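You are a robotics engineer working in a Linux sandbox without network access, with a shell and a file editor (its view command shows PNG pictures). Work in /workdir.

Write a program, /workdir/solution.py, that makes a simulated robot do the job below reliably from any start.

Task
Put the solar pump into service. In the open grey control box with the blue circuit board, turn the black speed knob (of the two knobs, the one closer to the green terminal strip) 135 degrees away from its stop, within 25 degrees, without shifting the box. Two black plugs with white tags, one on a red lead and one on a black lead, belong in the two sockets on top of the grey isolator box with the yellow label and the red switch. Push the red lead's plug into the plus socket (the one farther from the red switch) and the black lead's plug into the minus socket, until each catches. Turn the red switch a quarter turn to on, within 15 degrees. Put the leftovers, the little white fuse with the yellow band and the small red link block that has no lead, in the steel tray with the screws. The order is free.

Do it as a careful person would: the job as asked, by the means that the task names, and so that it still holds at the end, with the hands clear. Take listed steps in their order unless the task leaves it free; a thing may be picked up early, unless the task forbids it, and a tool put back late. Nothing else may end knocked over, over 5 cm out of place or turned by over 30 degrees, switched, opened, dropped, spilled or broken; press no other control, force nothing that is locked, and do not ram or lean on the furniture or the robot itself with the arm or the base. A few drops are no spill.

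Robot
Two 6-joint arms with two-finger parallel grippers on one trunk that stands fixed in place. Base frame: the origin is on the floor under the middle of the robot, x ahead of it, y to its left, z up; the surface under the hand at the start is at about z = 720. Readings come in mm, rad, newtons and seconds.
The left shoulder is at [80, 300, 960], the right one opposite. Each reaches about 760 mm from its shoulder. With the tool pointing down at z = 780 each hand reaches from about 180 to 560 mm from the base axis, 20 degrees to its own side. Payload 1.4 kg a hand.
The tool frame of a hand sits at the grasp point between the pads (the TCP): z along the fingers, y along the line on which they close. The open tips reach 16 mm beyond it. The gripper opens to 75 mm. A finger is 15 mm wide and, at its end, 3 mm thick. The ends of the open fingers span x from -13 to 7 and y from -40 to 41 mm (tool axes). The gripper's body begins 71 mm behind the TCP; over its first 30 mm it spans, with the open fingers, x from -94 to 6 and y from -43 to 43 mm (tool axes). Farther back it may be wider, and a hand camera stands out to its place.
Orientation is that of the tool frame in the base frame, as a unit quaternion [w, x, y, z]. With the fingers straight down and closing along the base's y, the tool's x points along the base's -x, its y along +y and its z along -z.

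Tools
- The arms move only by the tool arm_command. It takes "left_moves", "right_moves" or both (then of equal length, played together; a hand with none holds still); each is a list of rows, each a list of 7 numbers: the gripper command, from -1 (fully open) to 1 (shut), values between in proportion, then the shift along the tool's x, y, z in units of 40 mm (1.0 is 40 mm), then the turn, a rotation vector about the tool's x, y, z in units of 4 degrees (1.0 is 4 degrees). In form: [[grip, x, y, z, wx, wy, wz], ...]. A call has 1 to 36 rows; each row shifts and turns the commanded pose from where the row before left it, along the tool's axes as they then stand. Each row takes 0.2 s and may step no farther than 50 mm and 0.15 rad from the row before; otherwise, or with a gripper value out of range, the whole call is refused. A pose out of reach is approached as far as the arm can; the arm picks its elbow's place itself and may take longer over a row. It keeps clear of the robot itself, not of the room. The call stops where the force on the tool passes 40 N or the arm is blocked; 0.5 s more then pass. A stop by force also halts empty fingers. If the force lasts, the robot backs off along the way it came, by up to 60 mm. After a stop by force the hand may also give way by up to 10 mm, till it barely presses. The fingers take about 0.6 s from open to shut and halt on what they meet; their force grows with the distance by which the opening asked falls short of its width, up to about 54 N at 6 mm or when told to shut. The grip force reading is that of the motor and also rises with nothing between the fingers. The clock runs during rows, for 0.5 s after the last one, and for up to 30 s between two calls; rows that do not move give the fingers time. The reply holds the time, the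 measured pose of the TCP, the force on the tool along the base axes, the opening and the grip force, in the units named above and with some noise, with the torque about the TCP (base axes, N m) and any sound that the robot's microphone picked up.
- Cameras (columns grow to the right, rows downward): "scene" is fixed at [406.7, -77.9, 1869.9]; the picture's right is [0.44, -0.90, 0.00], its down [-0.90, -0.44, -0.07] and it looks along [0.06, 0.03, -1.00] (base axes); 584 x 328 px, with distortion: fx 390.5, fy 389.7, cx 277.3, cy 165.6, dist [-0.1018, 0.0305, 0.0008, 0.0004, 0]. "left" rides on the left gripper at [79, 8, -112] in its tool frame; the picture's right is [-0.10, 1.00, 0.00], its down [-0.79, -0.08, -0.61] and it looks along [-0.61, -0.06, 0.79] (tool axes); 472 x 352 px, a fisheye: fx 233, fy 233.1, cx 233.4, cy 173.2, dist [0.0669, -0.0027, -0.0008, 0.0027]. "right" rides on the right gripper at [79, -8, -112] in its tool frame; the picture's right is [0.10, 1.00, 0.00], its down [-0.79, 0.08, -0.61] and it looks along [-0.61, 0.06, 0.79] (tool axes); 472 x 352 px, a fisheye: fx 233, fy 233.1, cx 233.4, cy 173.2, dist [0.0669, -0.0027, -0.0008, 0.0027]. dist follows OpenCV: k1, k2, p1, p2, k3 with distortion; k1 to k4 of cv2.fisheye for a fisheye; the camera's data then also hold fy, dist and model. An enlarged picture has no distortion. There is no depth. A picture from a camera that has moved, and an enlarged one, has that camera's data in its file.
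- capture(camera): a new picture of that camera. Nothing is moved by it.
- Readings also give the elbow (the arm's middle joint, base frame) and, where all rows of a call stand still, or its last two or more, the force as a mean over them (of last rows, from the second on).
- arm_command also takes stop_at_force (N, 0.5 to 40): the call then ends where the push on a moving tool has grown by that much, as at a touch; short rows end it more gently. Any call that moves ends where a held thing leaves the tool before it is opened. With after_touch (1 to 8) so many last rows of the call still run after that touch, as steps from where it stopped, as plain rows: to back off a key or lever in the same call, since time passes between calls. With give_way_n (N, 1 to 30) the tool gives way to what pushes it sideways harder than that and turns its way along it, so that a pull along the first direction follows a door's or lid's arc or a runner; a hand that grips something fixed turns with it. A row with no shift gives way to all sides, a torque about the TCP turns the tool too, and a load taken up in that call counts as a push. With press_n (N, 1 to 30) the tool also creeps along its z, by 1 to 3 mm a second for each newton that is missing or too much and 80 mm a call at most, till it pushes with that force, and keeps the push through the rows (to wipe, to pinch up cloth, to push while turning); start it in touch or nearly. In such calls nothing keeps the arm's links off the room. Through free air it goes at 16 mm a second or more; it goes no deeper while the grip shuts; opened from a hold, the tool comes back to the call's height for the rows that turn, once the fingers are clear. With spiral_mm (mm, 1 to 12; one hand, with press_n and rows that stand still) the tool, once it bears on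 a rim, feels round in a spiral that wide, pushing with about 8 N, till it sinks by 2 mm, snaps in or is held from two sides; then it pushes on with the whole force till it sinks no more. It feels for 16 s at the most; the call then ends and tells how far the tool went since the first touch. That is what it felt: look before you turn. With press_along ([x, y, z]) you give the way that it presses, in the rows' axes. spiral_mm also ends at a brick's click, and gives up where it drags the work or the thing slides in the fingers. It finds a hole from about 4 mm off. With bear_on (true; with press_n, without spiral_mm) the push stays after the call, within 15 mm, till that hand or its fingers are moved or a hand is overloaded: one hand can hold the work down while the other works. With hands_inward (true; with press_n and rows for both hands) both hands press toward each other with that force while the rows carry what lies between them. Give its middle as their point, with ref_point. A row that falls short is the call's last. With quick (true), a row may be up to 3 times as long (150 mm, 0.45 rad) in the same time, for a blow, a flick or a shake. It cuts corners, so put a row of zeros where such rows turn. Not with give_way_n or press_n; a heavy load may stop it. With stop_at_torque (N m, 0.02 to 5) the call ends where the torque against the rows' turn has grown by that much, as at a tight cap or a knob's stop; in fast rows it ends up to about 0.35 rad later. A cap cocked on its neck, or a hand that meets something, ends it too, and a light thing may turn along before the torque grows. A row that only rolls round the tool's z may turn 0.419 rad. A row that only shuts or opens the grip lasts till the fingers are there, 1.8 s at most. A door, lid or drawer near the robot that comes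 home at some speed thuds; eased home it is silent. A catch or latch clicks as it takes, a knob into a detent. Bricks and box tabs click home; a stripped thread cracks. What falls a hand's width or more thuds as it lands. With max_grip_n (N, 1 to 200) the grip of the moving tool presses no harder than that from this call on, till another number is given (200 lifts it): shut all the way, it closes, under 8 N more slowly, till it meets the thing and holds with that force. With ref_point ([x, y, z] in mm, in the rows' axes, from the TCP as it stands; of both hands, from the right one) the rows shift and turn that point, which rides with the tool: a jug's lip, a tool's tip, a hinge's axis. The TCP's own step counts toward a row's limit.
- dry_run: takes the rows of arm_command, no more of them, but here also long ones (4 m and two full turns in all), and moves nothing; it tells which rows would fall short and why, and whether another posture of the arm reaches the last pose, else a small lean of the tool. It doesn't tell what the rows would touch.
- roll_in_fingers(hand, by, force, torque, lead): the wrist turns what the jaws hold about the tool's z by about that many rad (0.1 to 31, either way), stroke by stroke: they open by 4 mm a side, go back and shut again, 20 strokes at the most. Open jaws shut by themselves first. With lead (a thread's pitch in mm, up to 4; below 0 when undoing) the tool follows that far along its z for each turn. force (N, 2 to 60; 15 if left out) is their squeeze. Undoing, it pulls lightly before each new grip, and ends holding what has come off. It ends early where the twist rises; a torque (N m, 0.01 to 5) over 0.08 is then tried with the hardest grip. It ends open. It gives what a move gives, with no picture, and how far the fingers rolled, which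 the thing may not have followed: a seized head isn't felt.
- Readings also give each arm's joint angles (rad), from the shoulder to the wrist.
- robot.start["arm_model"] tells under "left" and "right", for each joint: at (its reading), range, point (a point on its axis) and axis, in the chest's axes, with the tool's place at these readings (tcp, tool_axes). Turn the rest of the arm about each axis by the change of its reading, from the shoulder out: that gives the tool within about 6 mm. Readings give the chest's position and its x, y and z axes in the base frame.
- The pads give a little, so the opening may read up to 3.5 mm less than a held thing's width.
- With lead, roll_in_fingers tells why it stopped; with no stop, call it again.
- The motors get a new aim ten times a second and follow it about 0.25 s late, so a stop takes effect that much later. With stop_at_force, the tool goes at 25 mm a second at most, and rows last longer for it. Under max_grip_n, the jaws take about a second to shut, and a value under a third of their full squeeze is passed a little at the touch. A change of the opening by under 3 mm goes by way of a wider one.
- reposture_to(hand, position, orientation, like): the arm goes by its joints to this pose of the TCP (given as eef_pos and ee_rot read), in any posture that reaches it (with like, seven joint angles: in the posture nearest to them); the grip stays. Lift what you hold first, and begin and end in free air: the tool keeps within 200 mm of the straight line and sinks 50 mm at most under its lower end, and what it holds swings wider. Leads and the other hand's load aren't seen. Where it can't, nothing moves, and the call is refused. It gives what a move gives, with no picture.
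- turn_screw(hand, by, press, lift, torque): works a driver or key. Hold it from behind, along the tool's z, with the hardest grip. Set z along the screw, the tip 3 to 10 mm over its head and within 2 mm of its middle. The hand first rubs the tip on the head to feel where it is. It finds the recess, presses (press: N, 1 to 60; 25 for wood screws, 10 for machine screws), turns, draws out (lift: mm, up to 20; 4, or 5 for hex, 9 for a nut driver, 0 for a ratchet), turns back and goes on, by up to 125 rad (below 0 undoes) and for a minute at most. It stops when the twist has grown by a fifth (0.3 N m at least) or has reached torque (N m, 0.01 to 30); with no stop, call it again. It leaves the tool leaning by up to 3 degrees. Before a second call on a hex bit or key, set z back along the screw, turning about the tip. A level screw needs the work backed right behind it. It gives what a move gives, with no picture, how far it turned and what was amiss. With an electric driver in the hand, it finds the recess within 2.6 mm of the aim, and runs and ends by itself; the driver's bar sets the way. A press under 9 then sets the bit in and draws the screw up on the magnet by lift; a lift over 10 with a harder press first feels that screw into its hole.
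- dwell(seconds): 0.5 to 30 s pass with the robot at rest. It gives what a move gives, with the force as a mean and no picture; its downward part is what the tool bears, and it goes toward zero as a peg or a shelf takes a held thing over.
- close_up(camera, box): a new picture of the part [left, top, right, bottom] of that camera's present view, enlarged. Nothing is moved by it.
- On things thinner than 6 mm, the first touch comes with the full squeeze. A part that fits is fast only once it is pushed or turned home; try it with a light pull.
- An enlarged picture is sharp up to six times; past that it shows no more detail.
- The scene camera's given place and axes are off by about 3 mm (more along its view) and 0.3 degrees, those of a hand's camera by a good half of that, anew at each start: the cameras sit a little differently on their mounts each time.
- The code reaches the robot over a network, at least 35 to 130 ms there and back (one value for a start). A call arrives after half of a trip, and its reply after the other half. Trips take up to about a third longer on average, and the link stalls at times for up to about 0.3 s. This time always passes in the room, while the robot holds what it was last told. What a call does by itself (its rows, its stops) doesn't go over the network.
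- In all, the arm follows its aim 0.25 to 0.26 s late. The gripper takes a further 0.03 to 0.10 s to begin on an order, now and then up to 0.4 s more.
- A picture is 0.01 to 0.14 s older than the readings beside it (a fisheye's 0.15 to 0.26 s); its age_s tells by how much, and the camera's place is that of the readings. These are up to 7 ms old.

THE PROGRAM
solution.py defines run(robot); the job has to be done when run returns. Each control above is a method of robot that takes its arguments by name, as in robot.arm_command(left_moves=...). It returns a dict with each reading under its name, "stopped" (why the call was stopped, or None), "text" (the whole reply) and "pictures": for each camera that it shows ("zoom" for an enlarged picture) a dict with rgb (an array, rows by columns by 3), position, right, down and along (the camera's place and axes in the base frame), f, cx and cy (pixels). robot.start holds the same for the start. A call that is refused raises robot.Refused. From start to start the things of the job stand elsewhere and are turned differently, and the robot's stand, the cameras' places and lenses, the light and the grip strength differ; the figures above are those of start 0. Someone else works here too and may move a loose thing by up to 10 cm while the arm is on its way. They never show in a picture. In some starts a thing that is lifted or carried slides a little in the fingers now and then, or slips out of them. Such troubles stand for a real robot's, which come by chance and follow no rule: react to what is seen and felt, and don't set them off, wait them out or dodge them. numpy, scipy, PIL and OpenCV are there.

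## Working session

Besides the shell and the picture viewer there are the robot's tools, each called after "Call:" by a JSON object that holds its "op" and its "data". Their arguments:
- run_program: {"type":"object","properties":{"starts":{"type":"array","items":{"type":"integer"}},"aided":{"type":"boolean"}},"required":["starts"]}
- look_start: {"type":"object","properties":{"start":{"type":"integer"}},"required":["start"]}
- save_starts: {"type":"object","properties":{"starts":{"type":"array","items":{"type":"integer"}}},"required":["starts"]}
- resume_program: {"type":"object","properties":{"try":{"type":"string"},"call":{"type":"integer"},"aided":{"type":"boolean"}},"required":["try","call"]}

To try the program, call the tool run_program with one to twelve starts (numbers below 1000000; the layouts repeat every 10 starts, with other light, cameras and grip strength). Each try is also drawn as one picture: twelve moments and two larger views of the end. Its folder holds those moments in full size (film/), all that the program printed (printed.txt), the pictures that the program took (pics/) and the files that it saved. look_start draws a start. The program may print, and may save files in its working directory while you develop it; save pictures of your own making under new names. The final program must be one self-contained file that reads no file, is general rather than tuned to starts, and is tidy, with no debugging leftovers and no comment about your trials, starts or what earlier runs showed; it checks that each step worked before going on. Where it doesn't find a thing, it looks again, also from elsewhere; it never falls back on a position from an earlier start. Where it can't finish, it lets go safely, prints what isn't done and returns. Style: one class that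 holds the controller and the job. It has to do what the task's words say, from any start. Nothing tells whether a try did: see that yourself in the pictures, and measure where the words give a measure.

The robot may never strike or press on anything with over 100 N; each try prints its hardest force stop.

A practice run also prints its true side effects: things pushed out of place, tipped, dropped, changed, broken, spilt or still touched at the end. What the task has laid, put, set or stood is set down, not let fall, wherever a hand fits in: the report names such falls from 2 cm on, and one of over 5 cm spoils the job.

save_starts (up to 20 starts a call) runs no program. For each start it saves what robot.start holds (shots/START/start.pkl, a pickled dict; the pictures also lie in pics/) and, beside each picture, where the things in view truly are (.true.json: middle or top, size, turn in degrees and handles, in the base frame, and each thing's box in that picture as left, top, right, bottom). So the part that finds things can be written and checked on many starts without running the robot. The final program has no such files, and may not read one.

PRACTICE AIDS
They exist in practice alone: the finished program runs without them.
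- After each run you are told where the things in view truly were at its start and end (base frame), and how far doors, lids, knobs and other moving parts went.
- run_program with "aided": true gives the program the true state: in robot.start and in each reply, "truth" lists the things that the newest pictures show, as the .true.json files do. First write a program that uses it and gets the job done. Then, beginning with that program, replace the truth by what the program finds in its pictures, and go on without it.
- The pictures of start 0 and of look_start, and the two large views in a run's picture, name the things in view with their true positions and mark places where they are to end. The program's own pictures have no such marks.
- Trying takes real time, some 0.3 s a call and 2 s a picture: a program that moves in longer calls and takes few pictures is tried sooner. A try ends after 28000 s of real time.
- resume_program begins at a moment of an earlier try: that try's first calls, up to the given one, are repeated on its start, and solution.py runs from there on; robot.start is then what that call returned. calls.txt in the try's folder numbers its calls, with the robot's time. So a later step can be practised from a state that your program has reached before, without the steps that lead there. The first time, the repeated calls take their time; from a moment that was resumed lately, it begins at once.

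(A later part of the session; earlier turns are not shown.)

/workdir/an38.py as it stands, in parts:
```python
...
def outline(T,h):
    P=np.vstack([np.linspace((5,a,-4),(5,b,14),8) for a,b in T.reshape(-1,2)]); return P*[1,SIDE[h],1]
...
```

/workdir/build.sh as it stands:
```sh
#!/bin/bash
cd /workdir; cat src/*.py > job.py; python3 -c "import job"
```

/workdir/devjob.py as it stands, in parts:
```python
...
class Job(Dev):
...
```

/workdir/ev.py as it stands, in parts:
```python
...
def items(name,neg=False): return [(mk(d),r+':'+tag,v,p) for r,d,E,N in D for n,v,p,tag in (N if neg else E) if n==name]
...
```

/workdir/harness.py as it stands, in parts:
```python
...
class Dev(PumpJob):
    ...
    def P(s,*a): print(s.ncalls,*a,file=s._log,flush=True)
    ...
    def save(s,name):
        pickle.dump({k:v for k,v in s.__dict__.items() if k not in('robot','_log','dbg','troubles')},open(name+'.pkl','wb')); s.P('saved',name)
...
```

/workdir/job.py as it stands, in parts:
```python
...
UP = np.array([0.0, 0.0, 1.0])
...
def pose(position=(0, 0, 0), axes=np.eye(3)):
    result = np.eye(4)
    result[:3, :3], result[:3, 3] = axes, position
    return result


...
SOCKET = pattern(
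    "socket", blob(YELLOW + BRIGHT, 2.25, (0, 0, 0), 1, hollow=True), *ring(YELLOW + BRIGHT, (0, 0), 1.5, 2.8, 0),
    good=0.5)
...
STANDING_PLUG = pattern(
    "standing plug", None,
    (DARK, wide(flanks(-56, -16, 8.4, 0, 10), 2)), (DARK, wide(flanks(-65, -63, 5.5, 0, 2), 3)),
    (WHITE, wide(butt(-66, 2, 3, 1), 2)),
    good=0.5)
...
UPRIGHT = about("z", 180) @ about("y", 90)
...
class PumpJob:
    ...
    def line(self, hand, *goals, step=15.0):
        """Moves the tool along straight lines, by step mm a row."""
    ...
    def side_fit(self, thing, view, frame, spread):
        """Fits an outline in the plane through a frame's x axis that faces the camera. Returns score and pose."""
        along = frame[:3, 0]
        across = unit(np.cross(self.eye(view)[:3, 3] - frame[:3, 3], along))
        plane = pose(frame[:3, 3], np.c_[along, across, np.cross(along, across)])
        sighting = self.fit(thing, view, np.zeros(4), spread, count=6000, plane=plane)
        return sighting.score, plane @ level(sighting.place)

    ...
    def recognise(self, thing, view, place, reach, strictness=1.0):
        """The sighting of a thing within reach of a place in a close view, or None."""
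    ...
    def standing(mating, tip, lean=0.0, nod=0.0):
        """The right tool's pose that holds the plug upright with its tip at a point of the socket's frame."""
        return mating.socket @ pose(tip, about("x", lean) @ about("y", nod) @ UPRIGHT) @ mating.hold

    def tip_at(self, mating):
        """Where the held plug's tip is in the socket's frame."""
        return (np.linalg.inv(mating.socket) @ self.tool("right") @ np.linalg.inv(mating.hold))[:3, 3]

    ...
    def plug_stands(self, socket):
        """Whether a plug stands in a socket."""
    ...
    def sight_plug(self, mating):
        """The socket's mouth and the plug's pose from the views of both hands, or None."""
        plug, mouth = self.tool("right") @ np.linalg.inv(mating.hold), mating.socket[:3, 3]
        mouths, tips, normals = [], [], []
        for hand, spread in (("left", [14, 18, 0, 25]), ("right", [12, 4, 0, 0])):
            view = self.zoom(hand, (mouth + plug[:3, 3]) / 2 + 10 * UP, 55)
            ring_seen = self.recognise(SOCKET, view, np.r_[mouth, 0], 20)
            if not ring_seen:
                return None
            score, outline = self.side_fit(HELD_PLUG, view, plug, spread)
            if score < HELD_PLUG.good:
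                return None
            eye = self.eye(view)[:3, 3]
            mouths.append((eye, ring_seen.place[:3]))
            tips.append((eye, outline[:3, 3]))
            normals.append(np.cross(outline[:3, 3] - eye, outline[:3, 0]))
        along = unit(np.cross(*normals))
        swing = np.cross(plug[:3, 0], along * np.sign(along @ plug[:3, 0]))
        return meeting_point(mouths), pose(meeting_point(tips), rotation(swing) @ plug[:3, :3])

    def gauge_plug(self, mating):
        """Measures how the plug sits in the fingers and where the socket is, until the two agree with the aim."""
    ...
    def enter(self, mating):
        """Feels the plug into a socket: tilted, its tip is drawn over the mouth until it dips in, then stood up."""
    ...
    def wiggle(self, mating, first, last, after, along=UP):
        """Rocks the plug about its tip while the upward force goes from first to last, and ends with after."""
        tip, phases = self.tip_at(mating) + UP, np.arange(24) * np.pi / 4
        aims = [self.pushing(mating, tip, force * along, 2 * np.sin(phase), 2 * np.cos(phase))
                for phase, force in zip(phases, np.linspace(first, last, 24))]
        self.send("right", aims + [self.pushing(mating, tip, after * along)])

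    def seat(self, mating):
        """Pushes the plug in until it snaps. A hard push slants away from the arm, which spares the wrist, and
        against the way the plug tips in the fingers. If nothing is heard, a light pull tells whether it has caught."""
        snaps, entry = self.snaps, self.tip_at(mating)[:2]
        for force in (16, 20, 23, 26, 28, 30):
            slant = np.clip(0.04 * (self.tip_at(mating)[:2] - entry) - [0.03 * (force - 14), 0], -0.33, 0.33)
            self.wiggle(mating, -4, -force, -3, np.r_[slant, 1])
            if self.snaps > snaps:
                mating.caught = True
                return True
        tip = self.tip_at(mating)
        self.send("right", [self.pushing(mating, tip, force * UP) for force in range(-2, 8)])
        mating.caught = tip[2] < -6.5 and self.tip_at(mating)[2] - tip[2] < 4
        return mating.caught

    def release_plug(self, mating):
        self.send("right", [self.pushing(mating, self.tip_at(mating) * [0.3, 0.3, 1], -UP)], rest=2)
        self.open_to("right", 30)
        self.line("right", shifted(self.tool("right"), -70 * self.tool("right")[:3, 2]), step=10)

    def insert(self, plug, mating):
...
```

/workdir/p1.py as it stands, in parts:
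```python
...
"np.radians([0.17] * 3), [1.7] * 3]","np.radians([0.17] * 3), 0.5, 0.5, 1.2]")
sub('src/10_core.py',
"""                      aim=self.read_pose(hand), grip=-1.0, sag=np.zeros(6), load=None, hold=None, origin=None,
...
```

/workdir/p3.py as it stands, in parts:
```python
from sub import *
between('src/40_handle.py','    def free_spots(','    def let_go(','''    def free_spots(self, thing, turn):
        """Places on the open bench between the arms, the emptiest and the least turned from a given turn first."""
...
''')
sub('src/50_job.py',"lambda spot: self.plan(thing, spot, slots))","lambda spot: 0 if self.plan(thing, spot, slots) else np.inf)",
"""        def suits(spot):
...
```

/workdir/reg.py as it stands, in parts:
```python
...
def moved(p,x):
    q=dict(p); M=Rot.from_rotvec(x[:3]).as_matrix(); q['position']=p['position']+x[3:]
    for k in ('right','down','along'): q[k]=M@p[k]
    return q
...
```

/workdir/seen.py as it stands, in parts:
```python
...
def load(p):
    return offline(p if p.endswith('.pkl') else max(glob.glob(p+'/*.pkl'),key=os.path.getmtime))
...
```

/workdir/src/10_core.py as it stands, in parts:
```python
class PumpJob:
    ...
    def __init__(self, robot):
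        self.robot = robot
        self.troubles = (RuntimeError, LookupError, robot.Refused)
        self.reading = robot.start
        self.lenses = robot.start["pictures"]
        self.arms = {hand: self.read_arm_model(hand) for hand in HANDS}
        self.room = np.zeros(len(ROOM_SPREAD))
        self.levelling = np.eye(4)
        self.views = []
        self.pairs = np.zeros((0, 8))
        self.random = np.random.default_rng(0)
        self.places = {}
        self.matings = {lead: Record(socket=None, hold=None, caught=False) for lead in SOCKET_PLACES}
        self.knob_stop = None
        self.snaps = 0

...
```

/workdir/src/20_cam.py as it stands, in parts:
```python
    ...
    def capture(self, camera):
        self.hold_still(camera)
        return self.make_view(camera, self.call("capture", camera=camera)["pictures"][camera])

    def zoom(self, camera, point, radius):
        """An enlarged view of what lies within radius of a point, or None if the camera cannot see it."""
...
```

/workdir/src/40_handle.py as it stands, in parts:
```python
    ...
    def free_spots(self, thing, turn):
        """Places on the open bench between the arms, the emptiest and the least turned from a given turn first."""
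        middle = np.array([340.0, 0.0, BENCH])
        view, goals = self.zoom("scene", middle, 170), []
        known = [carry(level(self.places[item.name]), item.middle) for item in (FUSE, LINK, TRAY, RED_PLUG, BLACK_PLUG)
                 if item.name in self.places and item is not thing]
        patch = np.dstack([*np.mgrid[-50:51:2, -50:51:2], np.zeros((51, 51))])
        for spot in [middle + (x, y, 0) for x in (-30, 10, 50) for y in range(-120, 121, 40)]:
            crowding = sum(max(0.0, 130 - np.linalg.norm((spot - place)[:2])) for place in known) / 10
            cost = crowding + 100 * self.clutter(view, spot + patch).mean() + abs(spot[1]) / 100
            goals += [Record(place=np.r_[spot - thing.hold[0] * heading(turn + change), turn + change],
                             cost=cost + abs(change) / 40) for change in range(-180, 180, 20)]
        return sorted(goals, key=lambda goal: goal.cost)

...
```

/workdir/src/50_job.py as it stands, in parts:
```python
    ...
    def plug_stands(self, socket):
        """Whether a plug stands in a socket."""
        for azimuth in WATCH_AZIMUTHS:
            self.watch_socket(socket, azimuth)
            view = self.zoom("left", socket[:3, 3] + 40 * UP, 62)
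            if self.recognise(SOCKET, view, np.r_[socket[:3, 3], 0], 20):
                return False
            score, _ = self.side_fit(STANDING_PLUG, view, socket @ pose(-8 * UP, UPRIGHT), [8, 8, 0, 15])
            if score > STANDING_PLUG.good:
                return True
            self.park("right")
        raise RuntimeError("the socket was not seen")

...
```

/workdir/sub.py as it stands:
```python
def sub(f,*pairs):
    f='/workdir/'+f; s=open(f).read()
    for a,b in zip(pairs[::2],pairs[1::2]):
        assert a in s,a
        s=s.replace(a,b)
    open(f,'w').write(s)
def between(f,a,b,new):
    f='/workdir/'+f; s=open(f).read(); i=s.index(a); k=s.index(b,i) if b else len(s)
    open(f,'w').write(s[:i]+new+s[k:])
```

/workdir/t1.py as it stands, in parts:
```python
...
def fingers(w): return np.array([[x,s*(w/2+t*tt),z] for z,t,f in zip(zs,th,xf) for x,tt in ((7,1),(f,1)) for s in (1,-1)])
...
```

```bash
cd /workdir; cat > p4.py <<'EOF'
from sub import *
between('src/50_job.py','    def seat(','    def release_plug(','''    def seat(self, mating):
        """Pushes the plug in until it snaps. A hard push slants away from the arm, which spares the wrist, and
        against the way the plug tips in the fingers. If nothing is heard, a light rocking pull frees the plug
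        unless it has caught."""
        snaps, entry = self.snaps, self.tip_at(mating)[:2]
        for force in (16, 20, 23, 26, 28, 30):
            drift = self.tip_at(mating)[:2] - entry
            if self.snaps > snaps or np.linalg.norm(drift) > 9:
                break
            self.wiggle(mating, -4, -force, -3, np.r_[np.clip(0.04 * drift - [0.03 * (force - 14), 0], -0.33, 0.33), 1])
        mating.caught = self.snaps > snaps
        for pull in () if mating.caught else (4, 7, 10):
            self.wiggle(mating, 0, pull, 0)
            mating.caught = self.tip_at(mating)[2] < -2
            if not mating.caught:
                break
        return mating.caught

''')
sub('src/50_job.py',"""        mouths, tips, normals = [], [], []
""","""        mouths, tips, normals, trust = [], [], [], 0.8
""","""            normals.append(np.cross(outline[:3, 3] - eye, outline[:3, 0]))
""","""            normals.append(np.cross(outline[:3, 3] - eye, outline[:3, 0]))
            trust = min(trust, max(0.2, 2.5 * (score - 0.6)))
""","swing = np.cross(plug[:3, 0], along * np.sign(along @ plug[:3, 0]))","swing = trust * np.cross(plug[:3, 0], along * np.sign(along @ plug[:3, 0]))")
EOF
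python3 p4.py && ./build.sh; awk 'length>120' job.py
cat > solution.py <<'EOF'
import sys; sys.path.insert(0,'/workdir')
from devjob import *
def run(robot):
    j=Job(robot,'/workdir/runs/040_start50/c407.pkl',393)
    m=j.matings['red']; hand='right'; self=j; mating=m
    try:
        j.P(j.tip_at(m), j.arms['right'].load and j.arms['right'].load.name)
        ok=j.seat(m)
        for _ in range(3):
            if ok: break
            self.wiggle(mating, 0, 3, 0)
            self.line(hand, self.standing(mating, np.r_[self.tip_at(mating)[:2], 25]), step=8)
            self.gauge_plug(mating)
            ok=self.enter(mating) and self.seat(mating)
        j.P('pull test on the caught plug')
        for pull in (4,7,10): j.wiggle(m,0,pull,0)
        j.release_plug(m); j.plug_stands(m.socket)
    except Exception: j.P(traceback.format_exc())
    j.save('k')
EOF
```

```text
(no output)
```

Call:
{"op": "resume_program", "data": {"try": "040_start50", "call": 393}}

```text
start 50: the program ran to its end; ended at 979 s after 42 calls; force stops 0; side effects: none; picture: runs/041_start50/film.png
truly, at the start (base frame, mm): plus array plug middle [419.0, -21.0, 729.0], turned 0.0 degrees; array isolator box middle [680.0, -230.0, 780.0], turned -90.0 degrees; minus array plug middle [451.0, 220.0, 729.0], turned 171.0 degrees; isolator switch middle [665.0, -278.0, 794.0], turned to 0.0 degrees (shut 0.0, open 90.0); yellow-banded suspect fuse middle [216.0, 2.0, 725.0], turned -177.0 degrees; screw tray middle [274.0, -308.0, 728.0], turned 163.0 degrees; tank sensor link middle [214.0, -30.0, 727.0], turned -90.0 degrees; knurled cover screw middle [281.0, -273.0, 728.0], turned -148.0 degrees; knurled cover screw middle [274.0, -295.0, 728.0],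 turned -148.0 degrees; battery gland nut middle [509.0, 366.0, 767.0], turned to 0.0 degrees (shut 0.0, open 180.0); solar gland nut middle [502.0, 342.0, 767.0], turned to 0.0 degrees (shut 0.0, open 180.0); pump gland nut middle [492.0, 307.0, 767.0], turned to 0.0 degrees (shut 0.0, open 180.0); black array lead middle [417.0, 582.0, 723.0]; knurled cover screw middle [268.0, -317.0, 728.0], turned -148.0 degrees; sensor gland nut middle [489.0, 276.0, 767.0], turned to 0.0 degrees (shut 0.0, open 180.0); knurled cover screw middle [261.0, -339.0, 728.0], turned -148.0 degrees
truly, at the end (base frame, mm): plus array plug middle [637.0, -149.0, 830.0], turned 108.0 degrees; array isolator box middle [680.0, -230.0, 780.0], turned -90.0 degrees; minus array plug middle [451.0, 220.0, 729.0], turned 171.0 degrees; isolator switch middle [665.0, -278.0, 794.0], turned to 0.0 degrees (shut 0.0, open 90.0); yellow-banded suspect fuse middle [292.0, -341.0, 729.0], turned 74.0 degrees; screw tray middle [277.0, -309.0, 728.0], turned 163.0 degrees; tank sensor link middle [305.0, -301.0, 731.0], turned 164.0 degrees; terminal screwdriver middle [546.0, -187.0, 732.0], turned 3.0 degrees; red array lead middle [587.0, -278.0, 772.0]; P+ fork lug middle [473.0, -152.0, 723.0], turned -157.0 degrees; fuse carrier middle [698.0, -175.0, 799.0], turned -90.0 degrees; ballpoint pen middle [621.0, 88.0, 733.0], turned -88.0 degrees; black test lead middle [655.0, -397.0, 727.0]; control box cover middle [684.0, 78.0, 731.0], turned -101.0 degrees; black test probe middle [642.0, -449.0, 726.0], turned -89.0 degrees; knurled cover screw middle [283.0, -274.0, 728.0], turned -148.0 degrees
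truly, parts that move: isolator switch turns from 0 (shut) to 90 (open) degrees: 0 at the start, 0 to 0 on the way, 0 at the end; battery gland nut turns from 0 (shut) to 180 (open) degrees: 0 at the start, 0 to 0 on the way, 0 at the end; solar gland nut turns from 0 (shut) to 180 (open) degrees: 0 at the start, 0 to 0 on the way, 0 at the end; pump gland nut turns from 0 (shut) to 180 (open) degrees: 0 at the start, 0 to 0 on the way, 0 at the end; sensor gland nut turns from 0 (shut) to 180 (open) degrees: 0 at the start, 0 to 0 on the way, 0 at the end
```

```bash
cd /workdir; cut -c1-170 runs/041_start50/log.txt | sed 's/| None//'; sed -n '/def seat/,/def release_plug/p' src/50_job.py
```

```text
393 [ 0.5 -0.2 -3.3] red lead's plug
394 wiggle (-4, -16, -3) [[-0.06, 0.0, 1.0]] [ 2.   0.2 -5. ] w 15.6
395 wiggle (-4, -20, -3) [[-0.12, 0.02, 1.0]] [ 3.7  0.5 -6. ] w 15.6
396 wiggle (-4, -23, -3) [[-0.14, 0.03, 1.0]] [ 4.7  0.3 -6.5] w 15.6
397 wiggle (-4, -26, -3) [[-0.19, 0.02, 1.0]] [ 6.4 -0.1 -7.1] w 15.6
398 wiggle (-4, -28, -3) [[-0.18, 0.01, 1.0]] [ 7.4  0.  -7.3] w 15.6
399   >> arm_command stops so far: 1 | stopped in row 25 (right hand): the arm was blocked; the commanded pose is now the measured one
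400 wiggle (-4, -30, -3) [[-0.2, 0.01, 1.0]] [ 8.9  2.1 -7.2] w 15.6
402 wiggle (0, 4, 0) [] [11.5  1.3 -2.4] w 15.6
403 wiggle (0, 7, 0) [] [18.   3.  11.6] w 15.6
403 seat False [18.   3.  11.6]
404 wiggle (0, 3, 0) [] [22.7  3.9 18.8] w 15.6
408 see socket l 0.86 [ 640.4 -147.6  108.6] z0.0 
408 side held plug l 0.91
410 see socket r 0.95 [ 639.1 -148.4  -62.7] z0.0 
410 side held plug r 0.95
410 sight mouth [ 640.6 -148.   790.8] tip [ 628.4 -148.8  838.8] d [-8.7 -3.3  3.3] ax [-17.8  -5.9]
413 see socket l 0.90 [ 640.8 -148.3  -95.8] z0.0 
413 side held plug l 0.94
415 see socket r 0.63 [ 641.4 -147.4    9.8] z0.0 
415 side held plug r 0.95
415 sight mouth [ 640.4 -147.7  791.1] tip [ 641.7 -146.3  836.8] d [ 1.2  0.3 -0.5] ax [-0.9 -0.1]
424 wiggle (-6, -6, -3) [] [ 0.4  0.1 -3.3] w 15.6
425 wiggle (-4, -16, -3) [[-0.06, 0.0, 1.0]] [-0.9 -0.2 -4.7] w 15.6
426 wiggle (-4, -20, -3) [[-0.23, -0.01, 1.0]] [-2.3  0.5 -5.8] w 15.6
427   >> arm_command heard: snap
427 wiggle (-4, -23, -3) [[-0.33, 0.02, 1.0]] [-4.4  0.1 -7.9] w 15.6
427 seat True [-4.4  0.1 -7.9]
427 pull test on the caught plug
428 wiggle (0, 4, 0) [] [-3.8  0.2 -6.8] w 15.6
429 wiggle (0, 7, 0) [] [-3.6  0.4 -6.7] w 15.6
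430 wiggle (0, 10, 0) [] [-3.8  0.5 -6.5] w 15.6
435 see socket l NONE near [ 640.4 -147.7] 
435 side standing plug l 0.93
435 stands True []
435 saved k
    def seat(self, mating):
        """Pushes the plug in until it snaps. A hard push slants away from the arm, which spares the wrist, and
        against the way the plug tips in the fingers. If nothing is heard, a light rocking pull frees the plug
        unless it has caught."""
        snaps, entry = self.snaps, self.tip_at(mating)[:2]
        for force in (16, 20, 23, 26, 28, 30):
            drift = self.tip_at(mating)[:2] - entry
            if self.snaps > snaps or np.linalg.norm(drift) > 9:
                break
            self.wiggle(mating, -4, -force, -3, np.r_[np.clip(0.04 * drift - [0.03 * (force - 14), 0], -0.33, 0.33), 1])
        mating.caught = self.snaps > snaps
        for pull in () if mating.caught else (4, 7, 10):
            self.wiggle(mating, 0, pull, 0)
            mating.caught = self.tip_at(mating)[2] < -2
            if not mating.caught:
                break
        return mating.caught

    def release_plug(self, mating):
```

```bash
cd /workdir; python3 - <<'EOF'
from sub import *
sub('src/50_job.py','mating.caught = self.tip_at(mating)[2] < -2\n','mating.caught = self.tip_at(mating)[2] < -3.5\n',
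"""            if self.recognise(SOCKET, view, np.r_[socket[:3, 3], 0], 20):
                return False
            score, _ = self.side_fit(STANDING_PLUG, view, socket @ pose(-8 * UP, UPRIGHT), [8, 8, 0, 15])
            if score > STANDING_PLUG.good:
                return True
""","""            if self.recognise(SOCKET, view, np.r_[socket[:3, 3], 0], 20):
                return False
            seated = socket @ pose(-8 * UP, UPRIGHT)
            if view and self.side_fit(STANDING_PLUG, view, seated, [8, 8, 0, 15])[0] > STANDING_PLUG.good:
                return True
""")
sub('src/40_handle.py','view, goals = self.zoom("scene", middle, 170), []','view, goals = self.capture("scene"), []') if 0 else None
sub('src/10_core.py','(RuntimeError, LookupError, robot.Refused)','(RuntimeError, LookupError, np.linalg.LinAlgError, robot.Refused)')
EOF
./build.sh; ls runs/040_start50; python3 - <<'EOF'
import glob,re,collections
D=collections.defaultdict(list)
for r in sorted(glob.glob('/workdir/runs/03[2-9]_*')+glob.glob('/workdir/runs/040_*')):
    try: L=open(r+'/log.txt').read()
    except: continue
    if 'calibrate' not in L: continue
    for n in ('tray','fuse','link block',"red lead's plug","black lead's plug"):
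        m=re.search(r'see '+n+r' . \d\.\d\d \[ *(-?[\d.]+) +(-?[\d.]+)',L)
        if m: D[r[-1],n].append((round(float(m[1])),round(float(m[2]))))
    if 'has moved' in L: print(r,re.findall(r".*has moved.*",L))
import numpy as np
for k,v in sorted(D.items()):
    a=np.array(v); 
    if np.ptp(a,axis=0).max()>16: print(k,v)
EOF
```

```text
c159.pkl
c230.pkl
c316.pkl
c407.pkl
c476.pkl
c505.pkl
c512.pkl
c515.pkl
c78.pkl
calls.txt
film
film.png
log.txt
pics
printed.txt
solution.py
/workdir/runs/032_start15 ["174 TROUBLE clear_away RuntimeError('the tray has moved out of reach')"]
/workdir/runs/035_start45 ["252 TROUBLE clear_away RuntimeError('the tray has moved out of reach')"]
```

```bash
cd /workdir; python3 -m pyflakes job.py 2>&1 | head; python3 - <<'EOF'
import re,collections
s=open('/workdir/job.py').read()
for n in re.findall(r'def (\w+)',s)+re.findall(r'^([A-Z_]+)\b',s,re.M):
    if len(re.findall(r'\b'+n+r'\b',s))<2: print('unused',n)
print(len(s.splitlines()))
EOF
grep -n "#" job.py | cut -c1-140
```

```text
python3.13: No module named pyflakes
unused __init__
1541
32:# Corners of the gripper's body, its camera and the wrist, in the tool frame.
37:# Points on the outline of the left hand's open fingertips as its camera sees them, in the tool frame.
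41:# Expected spread of the unknowns: the scene camera's turn and shift; for each arm its joint offsets, joint sag,
42:# base turn and shift and camera turn and shift; for each picture the play in the joints.
48:# Tints: weights on the logarithms of red, green and blue. ANY stands for a change of colour in any one way.
191:# The things, each in its own frame: x along it and z up from the bench. Those that are handled have a width, the
192:# point at which they are held, the squeeze in N and how far they reach from that point along x.
262:# A plug's axis in its frame, and how it stands tip down in a socket's frame, whose x points away from the arm.
287:    # ---------------------------------------------------------------- arm model
375:    # ---------------------------------------------------------------- motion
533:    # ---------------------------------------------------------------- cameras
653:    # ---------------------------------------------------------------- self-calibration
814:    # ---------------------------------------------------------------- seeing things
930:    # ---------------------------------------------------------------- finding things
1019:    # ---------------------------------------------------------------- picking and placing
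1169:    # ---------------------------------------------------------------- the leftovers
1220:    # ---------------------------------------------------------------- the knob
1265:    # ---------------------------------------------------------------- the switch
1308:    # ---------------------------------------------------------------- the plugs
1506:    # ---------------------------------------------------------------- the whole job
```

```bash
cd /workdir; ./build.sh; awk 'length>120' job.py; cp job.py solution.py; cp job.py good_v2.py; grep -n -E "open\(|pickle|truth|import " solution.py
```

```text
6:from contextlib import suppress
7:from types import SimpleNamespace as Record
9:import cv2
10:import numpy as np
11:from scipy import sparse
12:from scipy.interpolate import CubicSpline
13:from scipy.spatial.transform import Rotation
```

Call:
{"op": "run_program", "data": {"starts": [160,161,162,163,164,165]}}

```text
start 160: the program ran to its end; ended at 854 s after 374 calls; force stops 0; side effects: none; picture: runs/042_start160/film.png
truly, at the start (base frame, mm): speed knob middle [592.0, 239.0, 773.0], turned to 0.0 degrees (shut 0.0, open 270.0); plus array plug middle [419.0, -21.0, 729.0], turned 0.0 degrees; array isolator box middle [680.0, -230.0, 780.0], turned -90.0 degrees; minus array plug middle [451.0, 220.0, 729.0], turned 171.0 degrees; isolator switch middle [665.0, -278.0, 794.0], turned to 0.0 degrees (shut 0.0, open 90.0); yellow-banded suspect fuse middle [216.0, 2.0, 725.0], turned -177.0 degrees; screw tray middle [274.0, -308.0, 728.0], turned 163.0 degrees; tank sensor link middle [214.0, -30.0, 727.0], turned -90.0 degrees; knurled cover screw middle [281.0, -273.0, 728.0], turned -148.0 degrees; sensor gland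 nut middle [489.0, 276.0, 767.0], turned to 0.0 degrees (shut 0.0, open 180.0); pump gland nut middle [492.0, 307.0, 767.0], turned to 0.0 degrees (shut 0.0, open 180.0); knurled cover screw middle [274.0, -295.0, 728.0], turned -148.0 degrees; solar gland nut middle [502.0, 342.0, 767.0], turned to 0.0 degrees (shut 0.0, open 180.0); battery gland nut middle [509.0, 366.0, 767.0], turned to 0.0 degrees (shut 0.0, open 180.0); knurled cover screw middle [268.0, -317.0, 728.0], turned -148.0 degrees; knurled cover screw middle [261.0, -339.0, 728.0], turned -148.0 degrees
truly, at the end (base frame, mm): speed knob middle [590.0, 239.0, 773.0], turned to 145.3 degrees (shut 0.0, open 270.0); plus array plug middle [640.0, -148.0, 829.0], turned 110.0 degrees; array isolator box middle [680.0, -230.0, 780.0], turned -90.0 degrees; minus array plug middle [641.0, -193.0, 829.0], turned 104.0 degrees; isolator switch middle [666.0, -279.0, 794.0], turned to 89.7 degrees (shut 0.0, open 90.0); yellow-banded suspect fuse middle [293.0, -340.0, 729.0], turned -107.0 degrees; screw tray middle [277.0, -309.0, 728.0], turned 162.0 degrees; tank sensor link middle [307.0, -291.0, 731.0], turned -15.0 degrees; knurled cover screw middle [263.0, -340.0, 728.0], turned -150.0 degrees; knurled cover screw middle [270.0, -318.0, 728.0], turned -149.0 degrees; knurled cover screw middle [277.0, -296.0, 728.0], turned -148.0 degrees; knurled cover screw middle [284.0, -273.0, 728.0], turned -145.0 degrees; mode switch middle [504.0, 387.0, 778.0], turned to 0.0 degrees (shut -25.0, open 25.0); battery gland nut middle [508.0, 367.0, 767.0], turned to 0.0 degrees (shut 0.0, open 180.0); solar gland nut middle [501.0, 343.0, 767.0], turned to 0.0 degrees (shut 0.0, open 180.0); sealed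 battery No. 1 middle [480.0, -700.0, 770.0], turned -86.0 degrees
truly, parts that move: speed knob turns from 0 (shut) to 270 (open) degrees: 0 at the start, 0 to 146.4 on the way, 145.3 at the end; isolator switch turns from 0 (shut) to 90 (open) degrees: 0 at the start, 0 to 89.7 on the way, 89.7 at the end; sensor gland nut turns from 0 (shut) to 180 (open) degrees: 0 at the start, 0 to 0 on the way, 0 at the end; pump gland nut turns from 0 (shut) to 180 (open) degrees: 0 at the start, 0 to 0 on the way, 0 at the end; solar gland nut turns from 0 (shut) to 180 (open) degrees: 0 at the start, 0 to 0 on the way, 0 at the end; battery gland nut turns from 0 (shut) to 180 (open) degrees: 0 at the start, 0 to 0 on the way, 0 at the end; mode switch turns from -25 (shut) to 25 (open) degrees: 0 at the start, 0 to 0 on the way, 0 at the end; COM2 terminal screw turns from 0 (shut) to 360 (open) degrees: 0 at the start, 0 to 0 on the way, 0 at the end
Done: turn the speed knob.
Done: put the fuse in the tray.
Done: put the link block in the tray.
Done: push the red lead's plug in.
Done: push the black lead's plug in.
Done: turn the switch on.
Done: check the red lead's plug.
Done: check the black lead's plug.

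start 161: the program ran to its end; ended at 886 s after 388 calls; force stops 0; side effects: none; picture: runs/042_start161/film.png
truly, at the start (base frame, mm): plus array plug middle [469.0, -21.0, 729.0], turned 0.0 degrees; array isolator box middle [730.0, -230.0, 780.0], turned -90.0 degrees; minus array plug middle [501.0, 220.0, 729.0], turned 171.0 degrees; isolator switch middle [715.0, -278.0, 794.0], turned to 0.0 degrees (shut 0.0, open 90.0); yellow-banded suspect fuse middle [410.0, -25.0, 725.0], turned -167.0 degrees; screw tray middle [222.0, -135.0, 728.0], turned -124.0 degrees; tank sensor link middle [264.0, -30.0, 727.0], turned -90.0 degrees; knurled cover screw middle [248.0, -157.0, 728.0], turned -76.0 degrees; knurled cover screw middle [229.0, -144.0, 728.0], turned -76.0 degrees; knurled cover screw middle [209.0, -131.0, 728.0], turned -76.0 degrees; knurled cover screw middle [190.0, -118.0, 728.0], turned -76.0 degrees; black array lead middle [467.0, 582.0, 723.0]; red array lead middle [490.0, -293.0, 723.0]; P+ fork lug middle [525.0, -155.0, 724.0], turned 114.0 degrees; battery gland nut middle [559.0, 366.0, 767.0], turned to 0.0 degrees (shut 0.0, open 180.0); solar gland nut middle [552.0, 342.0, 767.0], turned to 0.0 degrees (shut 0.0, open 180.0)
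truly, at the end (base frame, mm): plus array plug middle [688.0, -149.0, 829.0], turned 108.0 degrees; array isolator box middle [730.0, -230.0, 780.0], turned -90.0 degrees; minus array plug middle [685.0, -194.0, 830.0], turned 104.0 degrees; isolator switch middle [716.0, -279.0, 794.0], turned to 89.7 degrees (shut 0.0, open 90.0); yellow-banded suspect fuse middle [257.0, -126.0, 729.0], turned -34.0 degrees; screw tray middle [222.0, -134.0, 728.0], turned -124.0 degrees; tank sensor link middle [222.0, -105.0, 731.0], turned -125.0 degrees; knurled cover screw middle [248.0, -156.0, 728.0], turned -76.0 degrees; knurled cover screw middle [229.0, -143.0, 728.0], turned -76.0 degrees; knurled cover screw middle [205.0, -139.0, 728.0], turned -175.0 degrees; mode switch middle [553.0, 389.0, 778.0], turned to 0.0 degrees (shut -25.0, open 25.0)
truly, parts that move: isolator switch turns from 0 (shut) to 90 (open) degrees: 0 at the start, 0 to 89.7 on the way, 89.7 at the end; battery gland nut turns from 0 (shut) to 180 (open) degrees: 0 at the start, 0 to 0 on the way, 0 at the end; solar gland nut turns from 0 (shut) to 180 (open) degrees: 0 at the start, 0 to 0 on the way, 0 at the end; mode switch turns from -25 (shut) to 25 (open) degrees: 0 at the start, 0 to 0 on the way, 0 at the end; speed knob turns from 0 (shut) to 270 (open) degrees: 0 at the start, 0 to 145 on the way, 144.2 at the end; pump gland nut turns from 0 (shut) to 180 (open) degrees: 0 at the start, 0 to 0 on the way, 0 at the end; sensor gland nut turns from 0 (shut) to 180 (open) degrees: 0 at the start, 0 to 0 on the way, 0 at the end; TANK terminal screw turns from 0 (shut) to 360 (open) degrees: 0 at the start, 0 to 0 on the way, 0 at the end
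Done: turn the speed knob.
Done: put the fuse in the tray.
Done: put the link block in the tray.
Done: push the red lead's plug in.
Done: push the black lead's plug in.
Done: turn the switch on.
Done: check the red lead's plug.
Done: check the black lead's plug.

start 162: the program ran to its end; ended at 883 s after 376 calls; force stops 0; side effects: none; picture: runs/042_start162/film.png
truly, at the start (base frame, mm): plus array plug middle [419.0, 29.0, 729.0], turned 0.0 degrees; array isolator box middle [680.0, -180.0, 780.0], turned -90.0 degrees; minus array plug middle [451.0, 270.0, 729.0], turned 171.0 degrees; isolator switch middle [665.0, -228.0, 794.0], turned to 0.0 degrees (shut 0.0, open 90.0); yellow-banded suspect fuse middle [259.0, 70.0, 725.0], turned -1.0 degrees; screw tray middle [287.0, -137.0, 728.0], turned 147.0 degrees; tank sensor link middle [214.0, 20.0, 727.0], turned -90.0 degrees; red array lead middle [440.0, -243.0, 723.0]; terminal screwdriver middle [547.0, -137.0, 732.0], turned 2.0 degrees; knurled cover screw middle [266.0, -163.0, 728.0], turned -165.0 degrees; knurled cover screw middle [278.0, -144.0, 728.0], turned -165.0 degrees; knurled cover screw middle [291.0, -124.0, 728.0], turned -165.0 degrees; P+ fork lug middle [475.0, -105.0, 724.0], turned 114.0 degrees; knurled cover screw middle [304.0, -105.0, 728.0], turned -165.0 degrees; black test probe middle [642.0, -399.0, 726.0], turned -90.0 degrees; black test lead middle [655.0, -346.0, 727.0]
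truly, at the end (base frame, mm): plus array plug middle [637.0, -99.0, 829.0], turned 114.0 degrees; array isolator box middle [680.0, -180.0, 780.0], turned -90.0 degrees; minus array plug middle [636.0, -144.0, 829.0], turned 109.0 degrees; isolator switch middle [666.0, -229.0, 794.0], turned to 90.0 degrees (shut 0.0, open 90.0); yellow-banded suspect fuse middle [322.0, -133.0, 729.0], turned 57.0 degrees; screw tray middle [291.0, -139.0, 728.0], turned 146.0 degrees; tank sensor link middle [297.0, -168.0, 731.0], turned -31.0 degrees; P- fork lug middle [418.0, 347.0, 725.0], turned -157.0 degrees; mode switch middle [504.0, 437.0, 778.0], turned to 0.0 degrees (shut -25.0, open 25.0); sealed battery No. 1 middle [480.0, -650.0, 770.0], turned -86.0 degrees; solar gland nut middle [501.0, 394.0, 767.0], turned to 0.0 degrees (shut 0.0, open 180.0); battery gland nut middle [508.0, 417.0, 767.0], turned to 0.0 degrees (shut 0.0, open 180.0); pump gland nut middle [491.0, 359.0, 767.0], turned to 0.0 degrees (shut 0.0, open 180.0); sensor gland nut middle [488.0, 328.0, 767.0], turned to 0.0 degrees (shut 0.0, open 180.0); tank test switch middle [283.0, -186.0, 727.0], turned to -20.0 degrees (shut -20.0, open 20.0); W fork lug middle [448.0, 705.0, 724.0], turned -33.0 degrees
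truly, parts that move: isolator switch turns from 0 (shut) to 90 (open) degrees: 0 at the start, 0 to 90 on the way, 90 at the end; solar gland nut turns from 0 (shut) to 180 (open) degrees: 0 at the start, 0 to 0 on the way, 0 at the end; battery gland nut turns from 0 (shut) to 180 (open) degrees: 0 at the start, 0 to 0 on the way, 0 at the end; pump gland nut turns from 0 (shut) to 180 (open) degrees: 0 at the start, 0 to 0 on the way, 0 at the end; sensor gland nut turns from 0 (shut) to 180 (open) degrees: 0 at the start, 0 to 0 on the way, 0 at the end; speed knob turns from 0 (shut) to 270 (open) degrees: 0 at the start, 0 to 145.2 on the way, 144.8 at the end; mode switch turns from -25 (shut) to 25 (open) degrees: 0 at the start, 0 to 0 on the way, 0 at the end; TANK terminal screw turns from 0 (shut) to 360 (open) degrees: 0 at the start, 0 to 0 on the way, 0 at the end
Done: turn the speed knob.
Done: put the fuse in the tray.
Done: put the link block in the tray.
Done: push the red lead's plug in.
Done: push the black lead's plug in.
Done: turn the switch on.
Done: check the red lead's plug.
Done: check the black lead's plug.

start 163: the program ran to its end; ended at 912 s after 399 calls; force stops 0; side effects: none; picture: runs/042_start163/film.png
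truly, at the start (base frame, mm): plus array plug middle [419.0, 29.0, 729.0], turned 0.0 degrees; array isolator box middle [680.0, -180.0, 780.0], turned -90.0 degrees; minus array plug middle [451.0, 270.0, 729.0], turned 171.0 degrees; isolator switch middle [665.0, -228.0, 794.0], turned to 0.0 degrees (shut 0.0, open 90.0); yellow-banded suspect fuse middle [270.0, 142.0, 725.0], turned -86.0 degrees; screw tray middle [306.0, -44.0, 728.0], turned -173.0 degrees; tank sensor link middle [214.0, 20.0, 727.0], turned -90.0 degrees; knurled cover screw middle [307.0, -78.0, 728.0], turned -124.0 degrees; knurled cover screw middle [304.0, -55.0, 728.0], turned -124.0 degrees; knurled cover screw middle [301.0, -32.0, 728.0], turned -124.0 degrees; knurled cover screw middle [298.0, -9.0, 728.0], turned -124.0 degrees; solar gland nut middle [502.0, 392.0, 767.0], turned to 0.0 degrees (shut 0.0, open 180.0); battery gland nut middle [509.0, 416.0, 767.0], turned to 0.0 degrees (shut 0.0, open 180.0); pump gland nut middle [492.0, 357.0, 767.0], turned to 0.0 degrees (shut 0.0, open 180.0); sensor gland nut middle [489.0, 326.0, 767.0], turned to 0.0 degrees (shut 0.0, open 180.0); black array lead middle [417.0, 632.0, 723.0]
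truly, at the end (base frame, mm): plus array plug middle [639.0, -98.0, 829.0], turned 113.0 degrees; array isolator box middle [680.0, -180.0, 780.0], turned -90.0 degrees; minus array plug middle [643.0, -143.0, 829.0], turned 91.0 degrees; isolator switch middle [666.0, -229.0, 794.0], turned to 89.5 degrees (shut 0.0, open 90.0); yellow-banded suspect fuse middle [333.0, -13.0, 729.0], turned -84.0 degrees; screw tray middle [306.0, -41.0, 728.0], turned -175.0 degrees; tank sensor link middle [331.0, -56.0, 731.0], turned 8.0 degrees; mode switch middle [504.0, 437.0, 778.0], turned to 0.0 degrees (shut -25.0, open 25.0); solar gland nut middle [501.0, 394.0, 767.0], turned to 0.0 degrees (shut 0.0, open 180.0); battery gland nut middle [509.0, 417.0, 767.0], turned to 0.0 degrees (shut 0.0, open 180.0); pump gland nut middle [491.0, 359.0, 767.0], turned to 0.0 degrees (shut 0.0, open 180.0); sealed battery No. 1 middle [480.0, -650.0, 770.0], turned -86.0 degrees; sensor gland nut middle [488.0, 328.0, 767.0], turned to 0.0 degrees (shut 0.0, open 180.0); W fork lug middle [448.0, 705.0, 724.0], turned -33.0 degrees
truly, parts that move: isolator switch turns from 0 (shut) to 90 (open) degrees: 0 at the start, 0 to 89.5 on the way, 89.5 at the end; solar gland nut turns from 0 (shut) to 180 (open) degrees: 0 at the start, 0 to 0 on the way, 0 at the end; battery gland nut turns from 0 (shut) to 180 (open) degrees: 0 at the start, 0 to 0 on the way, 0 at the end; pump gland nut turns from 0 (shut) to 180 (open) degrees: 0 at the start, 0 to 0 on the way, 0 at the end; sensor gland nut turns from 0 (shut) to 180 (open) degrees: 0 at the start, 0 to 0 on the way, 0 at the end; speed knob turns from 0 (shut) to 270 (open) degrees: 0 at the start, 0 to 144.9 on the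 way, 144.9 at the end; mode switch turns from -25 (shut) to 25 (open) degrees: 0 at the start, 0 to 0 on the way, 0 at the end; TANK terminal screw turns from 0 (shut) to 360 (open) degrees: 0 at the start, 0 to 0 on the way, 0 at the end
Done: turn the speed knob.
Done: put the fuse in the tray.
Done: put the link block in the tray.
Done: push the red lead's plug in.
Done: push the black lead's plug in.
Done: turn the switch on.
Done: check the red lead's plug.
Done: check the black lead's plug.

start 164: the program ran to its end; ended at 919 s after 385 calls; force stops 0; side effects: none; picture: runs/042_start164/film.png
truly, at the start (base frame, mm): plus array plug middle [469.0, -21.0, 729.0], turned 0.0 degrees; array isolator box middle [730.0, -230.0, 780.0], turned -90.0 degrees; minus array plug middle [501.0, 220.0, 729.0], turned 171.0 degrees; isolator switch middle [715.0, -278.0, 794.0], turned to 0.0 degrees (shut 0.0, open 90.0); yellow-banded suspect fuse middle [222.0, 67.0, 725.0], turned 171.0 degrees; screw tray middle [277.0, -190.0, 728.0], turned -54.0 degrees; tank sensor link middle [264.0, -30.0, 727.0], turned -90.0 degrees; knurled cover screw middle [287.0, -187.0, 728.0], turned -6.0 degrees; knurled cover screw middle [306.0, -174.0, 728.0], turned -6.0 degrees; knurled cover screw middle [269.0, -200.0, 728.0], turned -6.0 degrees; knurled cover screw middle [250.0, -214.0, 728.0], turned -6.0 degrees; black array lead middle [467.0, 582.0, 723.0]; battery gland nut middle [559.0, 366.0, 767.0], turned to 0.0 degrees (shut 0.0, open 180.0); solar gland nut middle [552.0, 342.0, 767.0], turned to 0.0 degrees (shut 0.0, open 180.0); pump gland nut middle [542.0, 307.0, 767.0], turned to 0.0 degrees (shut 0.0, open 180.0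); sensor gland nut middle [539.0, 276.0, 767.0], turned to 0.0 degrees (shut 0.0, open 180.0)
truly, at the end (base frame, mm): plus array plug middle [690.0, -148.0, 829.0], turned 108.0 degrees; array isolator box middle [730.0, -230.0, 780.0], turned -90.0 degrees; minus array plug middle [687.0, -194.0, 829.0], turned 105.0 degrees; isolator switch middle [716.0, -279.0, 794.0], turned to 89.9 degrees (shut 0.0, open 90.0); yellow-banded suspect fuse middle [241.0, -177.0, 729.0], turned -144.0 degrees; screw tray middle [275.0, -186.0, 728.0], turned -54.0 degrees; tank sensor link middle [284.0, -152.0, 731.0], turned -54.0 degrees; knurled cover screw middle [248.0, -211.0, 728.0], turned -5.0 degrees; knurled cover screw middle [267.0, -197.0, 728.0], turned -5.0 degrees; knurled cover screw middle [286.0, -184.0, 728.0], turned -5.0 degrees; knurled cover screw middle [306.0, -171.0, 729.0], turned 24.0 degrees; tank test switch middle [264.0, -163.0, 727.0], turned to -20.0 degrees (shut -20.0, open 20.0); mode switch middle [554.0, 388.0, 778.0], turned to 0.0 degrees (shut -25.0, open 25.0)
truly, parts that move: isolator switch turns from 0 (shut) to 90 (open) degrees: 0 at the start, 0 to 89.9 on the way, 89.9 at the end; battery gland nut turns from 0 (shut) to 180 (open) degrees: 0 at the start, 0 to 0 on the way, 0 at the end; solar gland nut turns from 0 (shut) to 180 (open) degrees: 0 at the start, 0 to 0 on the way, 0 at the end; pump gland nut turns from 0 (shut) to 180 (open) degrees: 0 at the start, 0 to 0 on the way, 0 at the end; sensor gland nut turns from 0 (shut) to 180 (open) degrees: 0 at the start, 0 to 0 on the way, 0 at the end; speed knob turns from 0 (shut) to 270 (open) degrees: 0 at the start, 0 to 145.6 on the way, 144.7 at the end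; mode switch turns from -25 (shut) to 25 (open) degrees: 0 at the start, 0 to 0 on the way, 0 at the end; TANK terminal screw turns from 0 (shut) to 360 (open) degrees: 0 at the start, 0 to 0 on the way, 0 at the end
Done: turn the speed knob.
Done: put the fuse in the tray.
Done: put the link block in the tray.
Done: push the red lead's plug in.
Done: push the black lead's plug in.
Done: turn the switch on.
Done: check the red lead's plug.
Done: check the black lead's plug.

start 165: the program ran to its end; ended at 1190 s after 420 calls; force stops 0; side effects: none; picture: runs/042_start165/film.png
truly, at the start (base frame, mm): plus array plug middle [469.0, -21.0, 729.0], turned 0.0 degrees; array isolator box middle [730.0, -230.0, 780.0], turned -90.0 degrees; minus array plug middle [501.0, 220.0, 729.0], turned 171.0 degrees; isolator switch middle [715.0, -278.0, 794.0], turned to 0.0 degrees (shut 0.0, open 90.0); yellow-banded suspect fuse middle [205.0, 90.0, 725.0], turned -58.0 degrees; screw tray middle [197.0, -188.0, 728.0], turned 177.0 degrees; tank sensor link middle [264.0, -30.0, 727.0], turned -90.0 degrees; knurled cover screw middle [195.0, -152.0, 728.0], turned -134.0 degrees; knurled cover screw middle [194.0, -175.0, 728.0], turned -134.0 degrees; knurled cover screw middle [193.0, -198.0, 728.0], turned -134.0 degrees; knurled cover screw middle [192.0, -221.0, 728.0], turned -134.0 degrees; black array lead middle [467.0, 582.0, 723.0]; P+ fork lug middle [525.0, -155.0, 724.0], turned 114.0 degrees; red array lead middle [490.0, -293.0, 723.0]; battery gland nut middle [559.0, 366.0, 767.0], turned to 0.0 degrees (shut 0.0, open 180.0); solar gland nut middle [552.0, 342.0, 767.0], turned to 0.0 degrees (shut 0.0, open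 180.0)
truly, at the end (base frame, mm): speed knob middle [642.0, 239.0, 773.0], turned to 144.3 degrees (shut 0.0, open 270.0); plus array plug middle [688.0, -148.0, 829.0], turned 109.0 degrees; array isolator box middle [730.0, -230.0, 780.0], turned -90.0 degrees; minus array plug middle [690.0, -193.0, 829.0], turned 104.0 degrees; isolator switch middle [716.0, -279.0, 794.0], turned to 89.4 degrees (shut 0.0, open 90.0); yellow-banded suspect fuse middle [219.0, -171.0, 729.0], turned -92.0 degrees; screw tray middle [197.0, -188.0, 728.0], turned 177.0 degrees; tank sensor link middle [264.0, -30.0, 727.0], turned -90.0 degrees; knurled cover screw middle [192.0, -221.0, 728.0], turned -134.0 degrees; knurled cover screw middle [193.0, -198.0, 728.0], turned -134.0 degrees; knurled cover screw middle [194.0, -175.0, 728.0], turned -135.0 degrees; knurled cover screw middle [195.0, -152.0, 728.0], turned -134.0 degrees; mode switch middle [554.0, 386.0, 778.0], turned to 0.0 degrees (shut -25.0, open 25.0)
truly, parts that move: isolator switch turns from 0 (shut) to 90 (open) degrees: 0 at the start, 0 to 89.4 on the way, 89.4 at the end; battery gland nut turns from 0 (shut) to 180 (open) degrees: 0 at the start, 0 to 0 on the way, 0 at the end; solar gland nut turns from 0 (shut) to 180 (open) degrees: 0 at the start, 0 to 0 on the way, 0 at the end; speed knob turns from 0 (shut) to 270 (open) degrees: 0 at the start, 0 to 145.3 on the way, 144.3 at the end; pump gland nut turns from 0 (shut) to 180 (open) degrees: 0 at the start, 0 to 0 on the way, 0 at the end; sensor gland nut turns from 0 (shut) to 180 (open) degrees: 0 at the start, 0 to 0 on the way, 0 at the end; mode switch turns from -25 (shut) to 25 (open) degrees: 0 at the start, 0 to 0 on the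 way, 0 at the end; TANK terminal screw turns from 0 (shut) to 360 (open) degrees: 0 at the start, 0 to 0 on the way, 0 at the end
Done: turn the speed knob.
Done: put the fuse in the tray.
Not done: put the link block in the tray (the link block is out of reach).
Done: push the red lead's plug in.
Done: push the black lead's plug in.
Done: turn the switch on.
Done: check the red lead's plug.
Done: check the black lead's plug.
```

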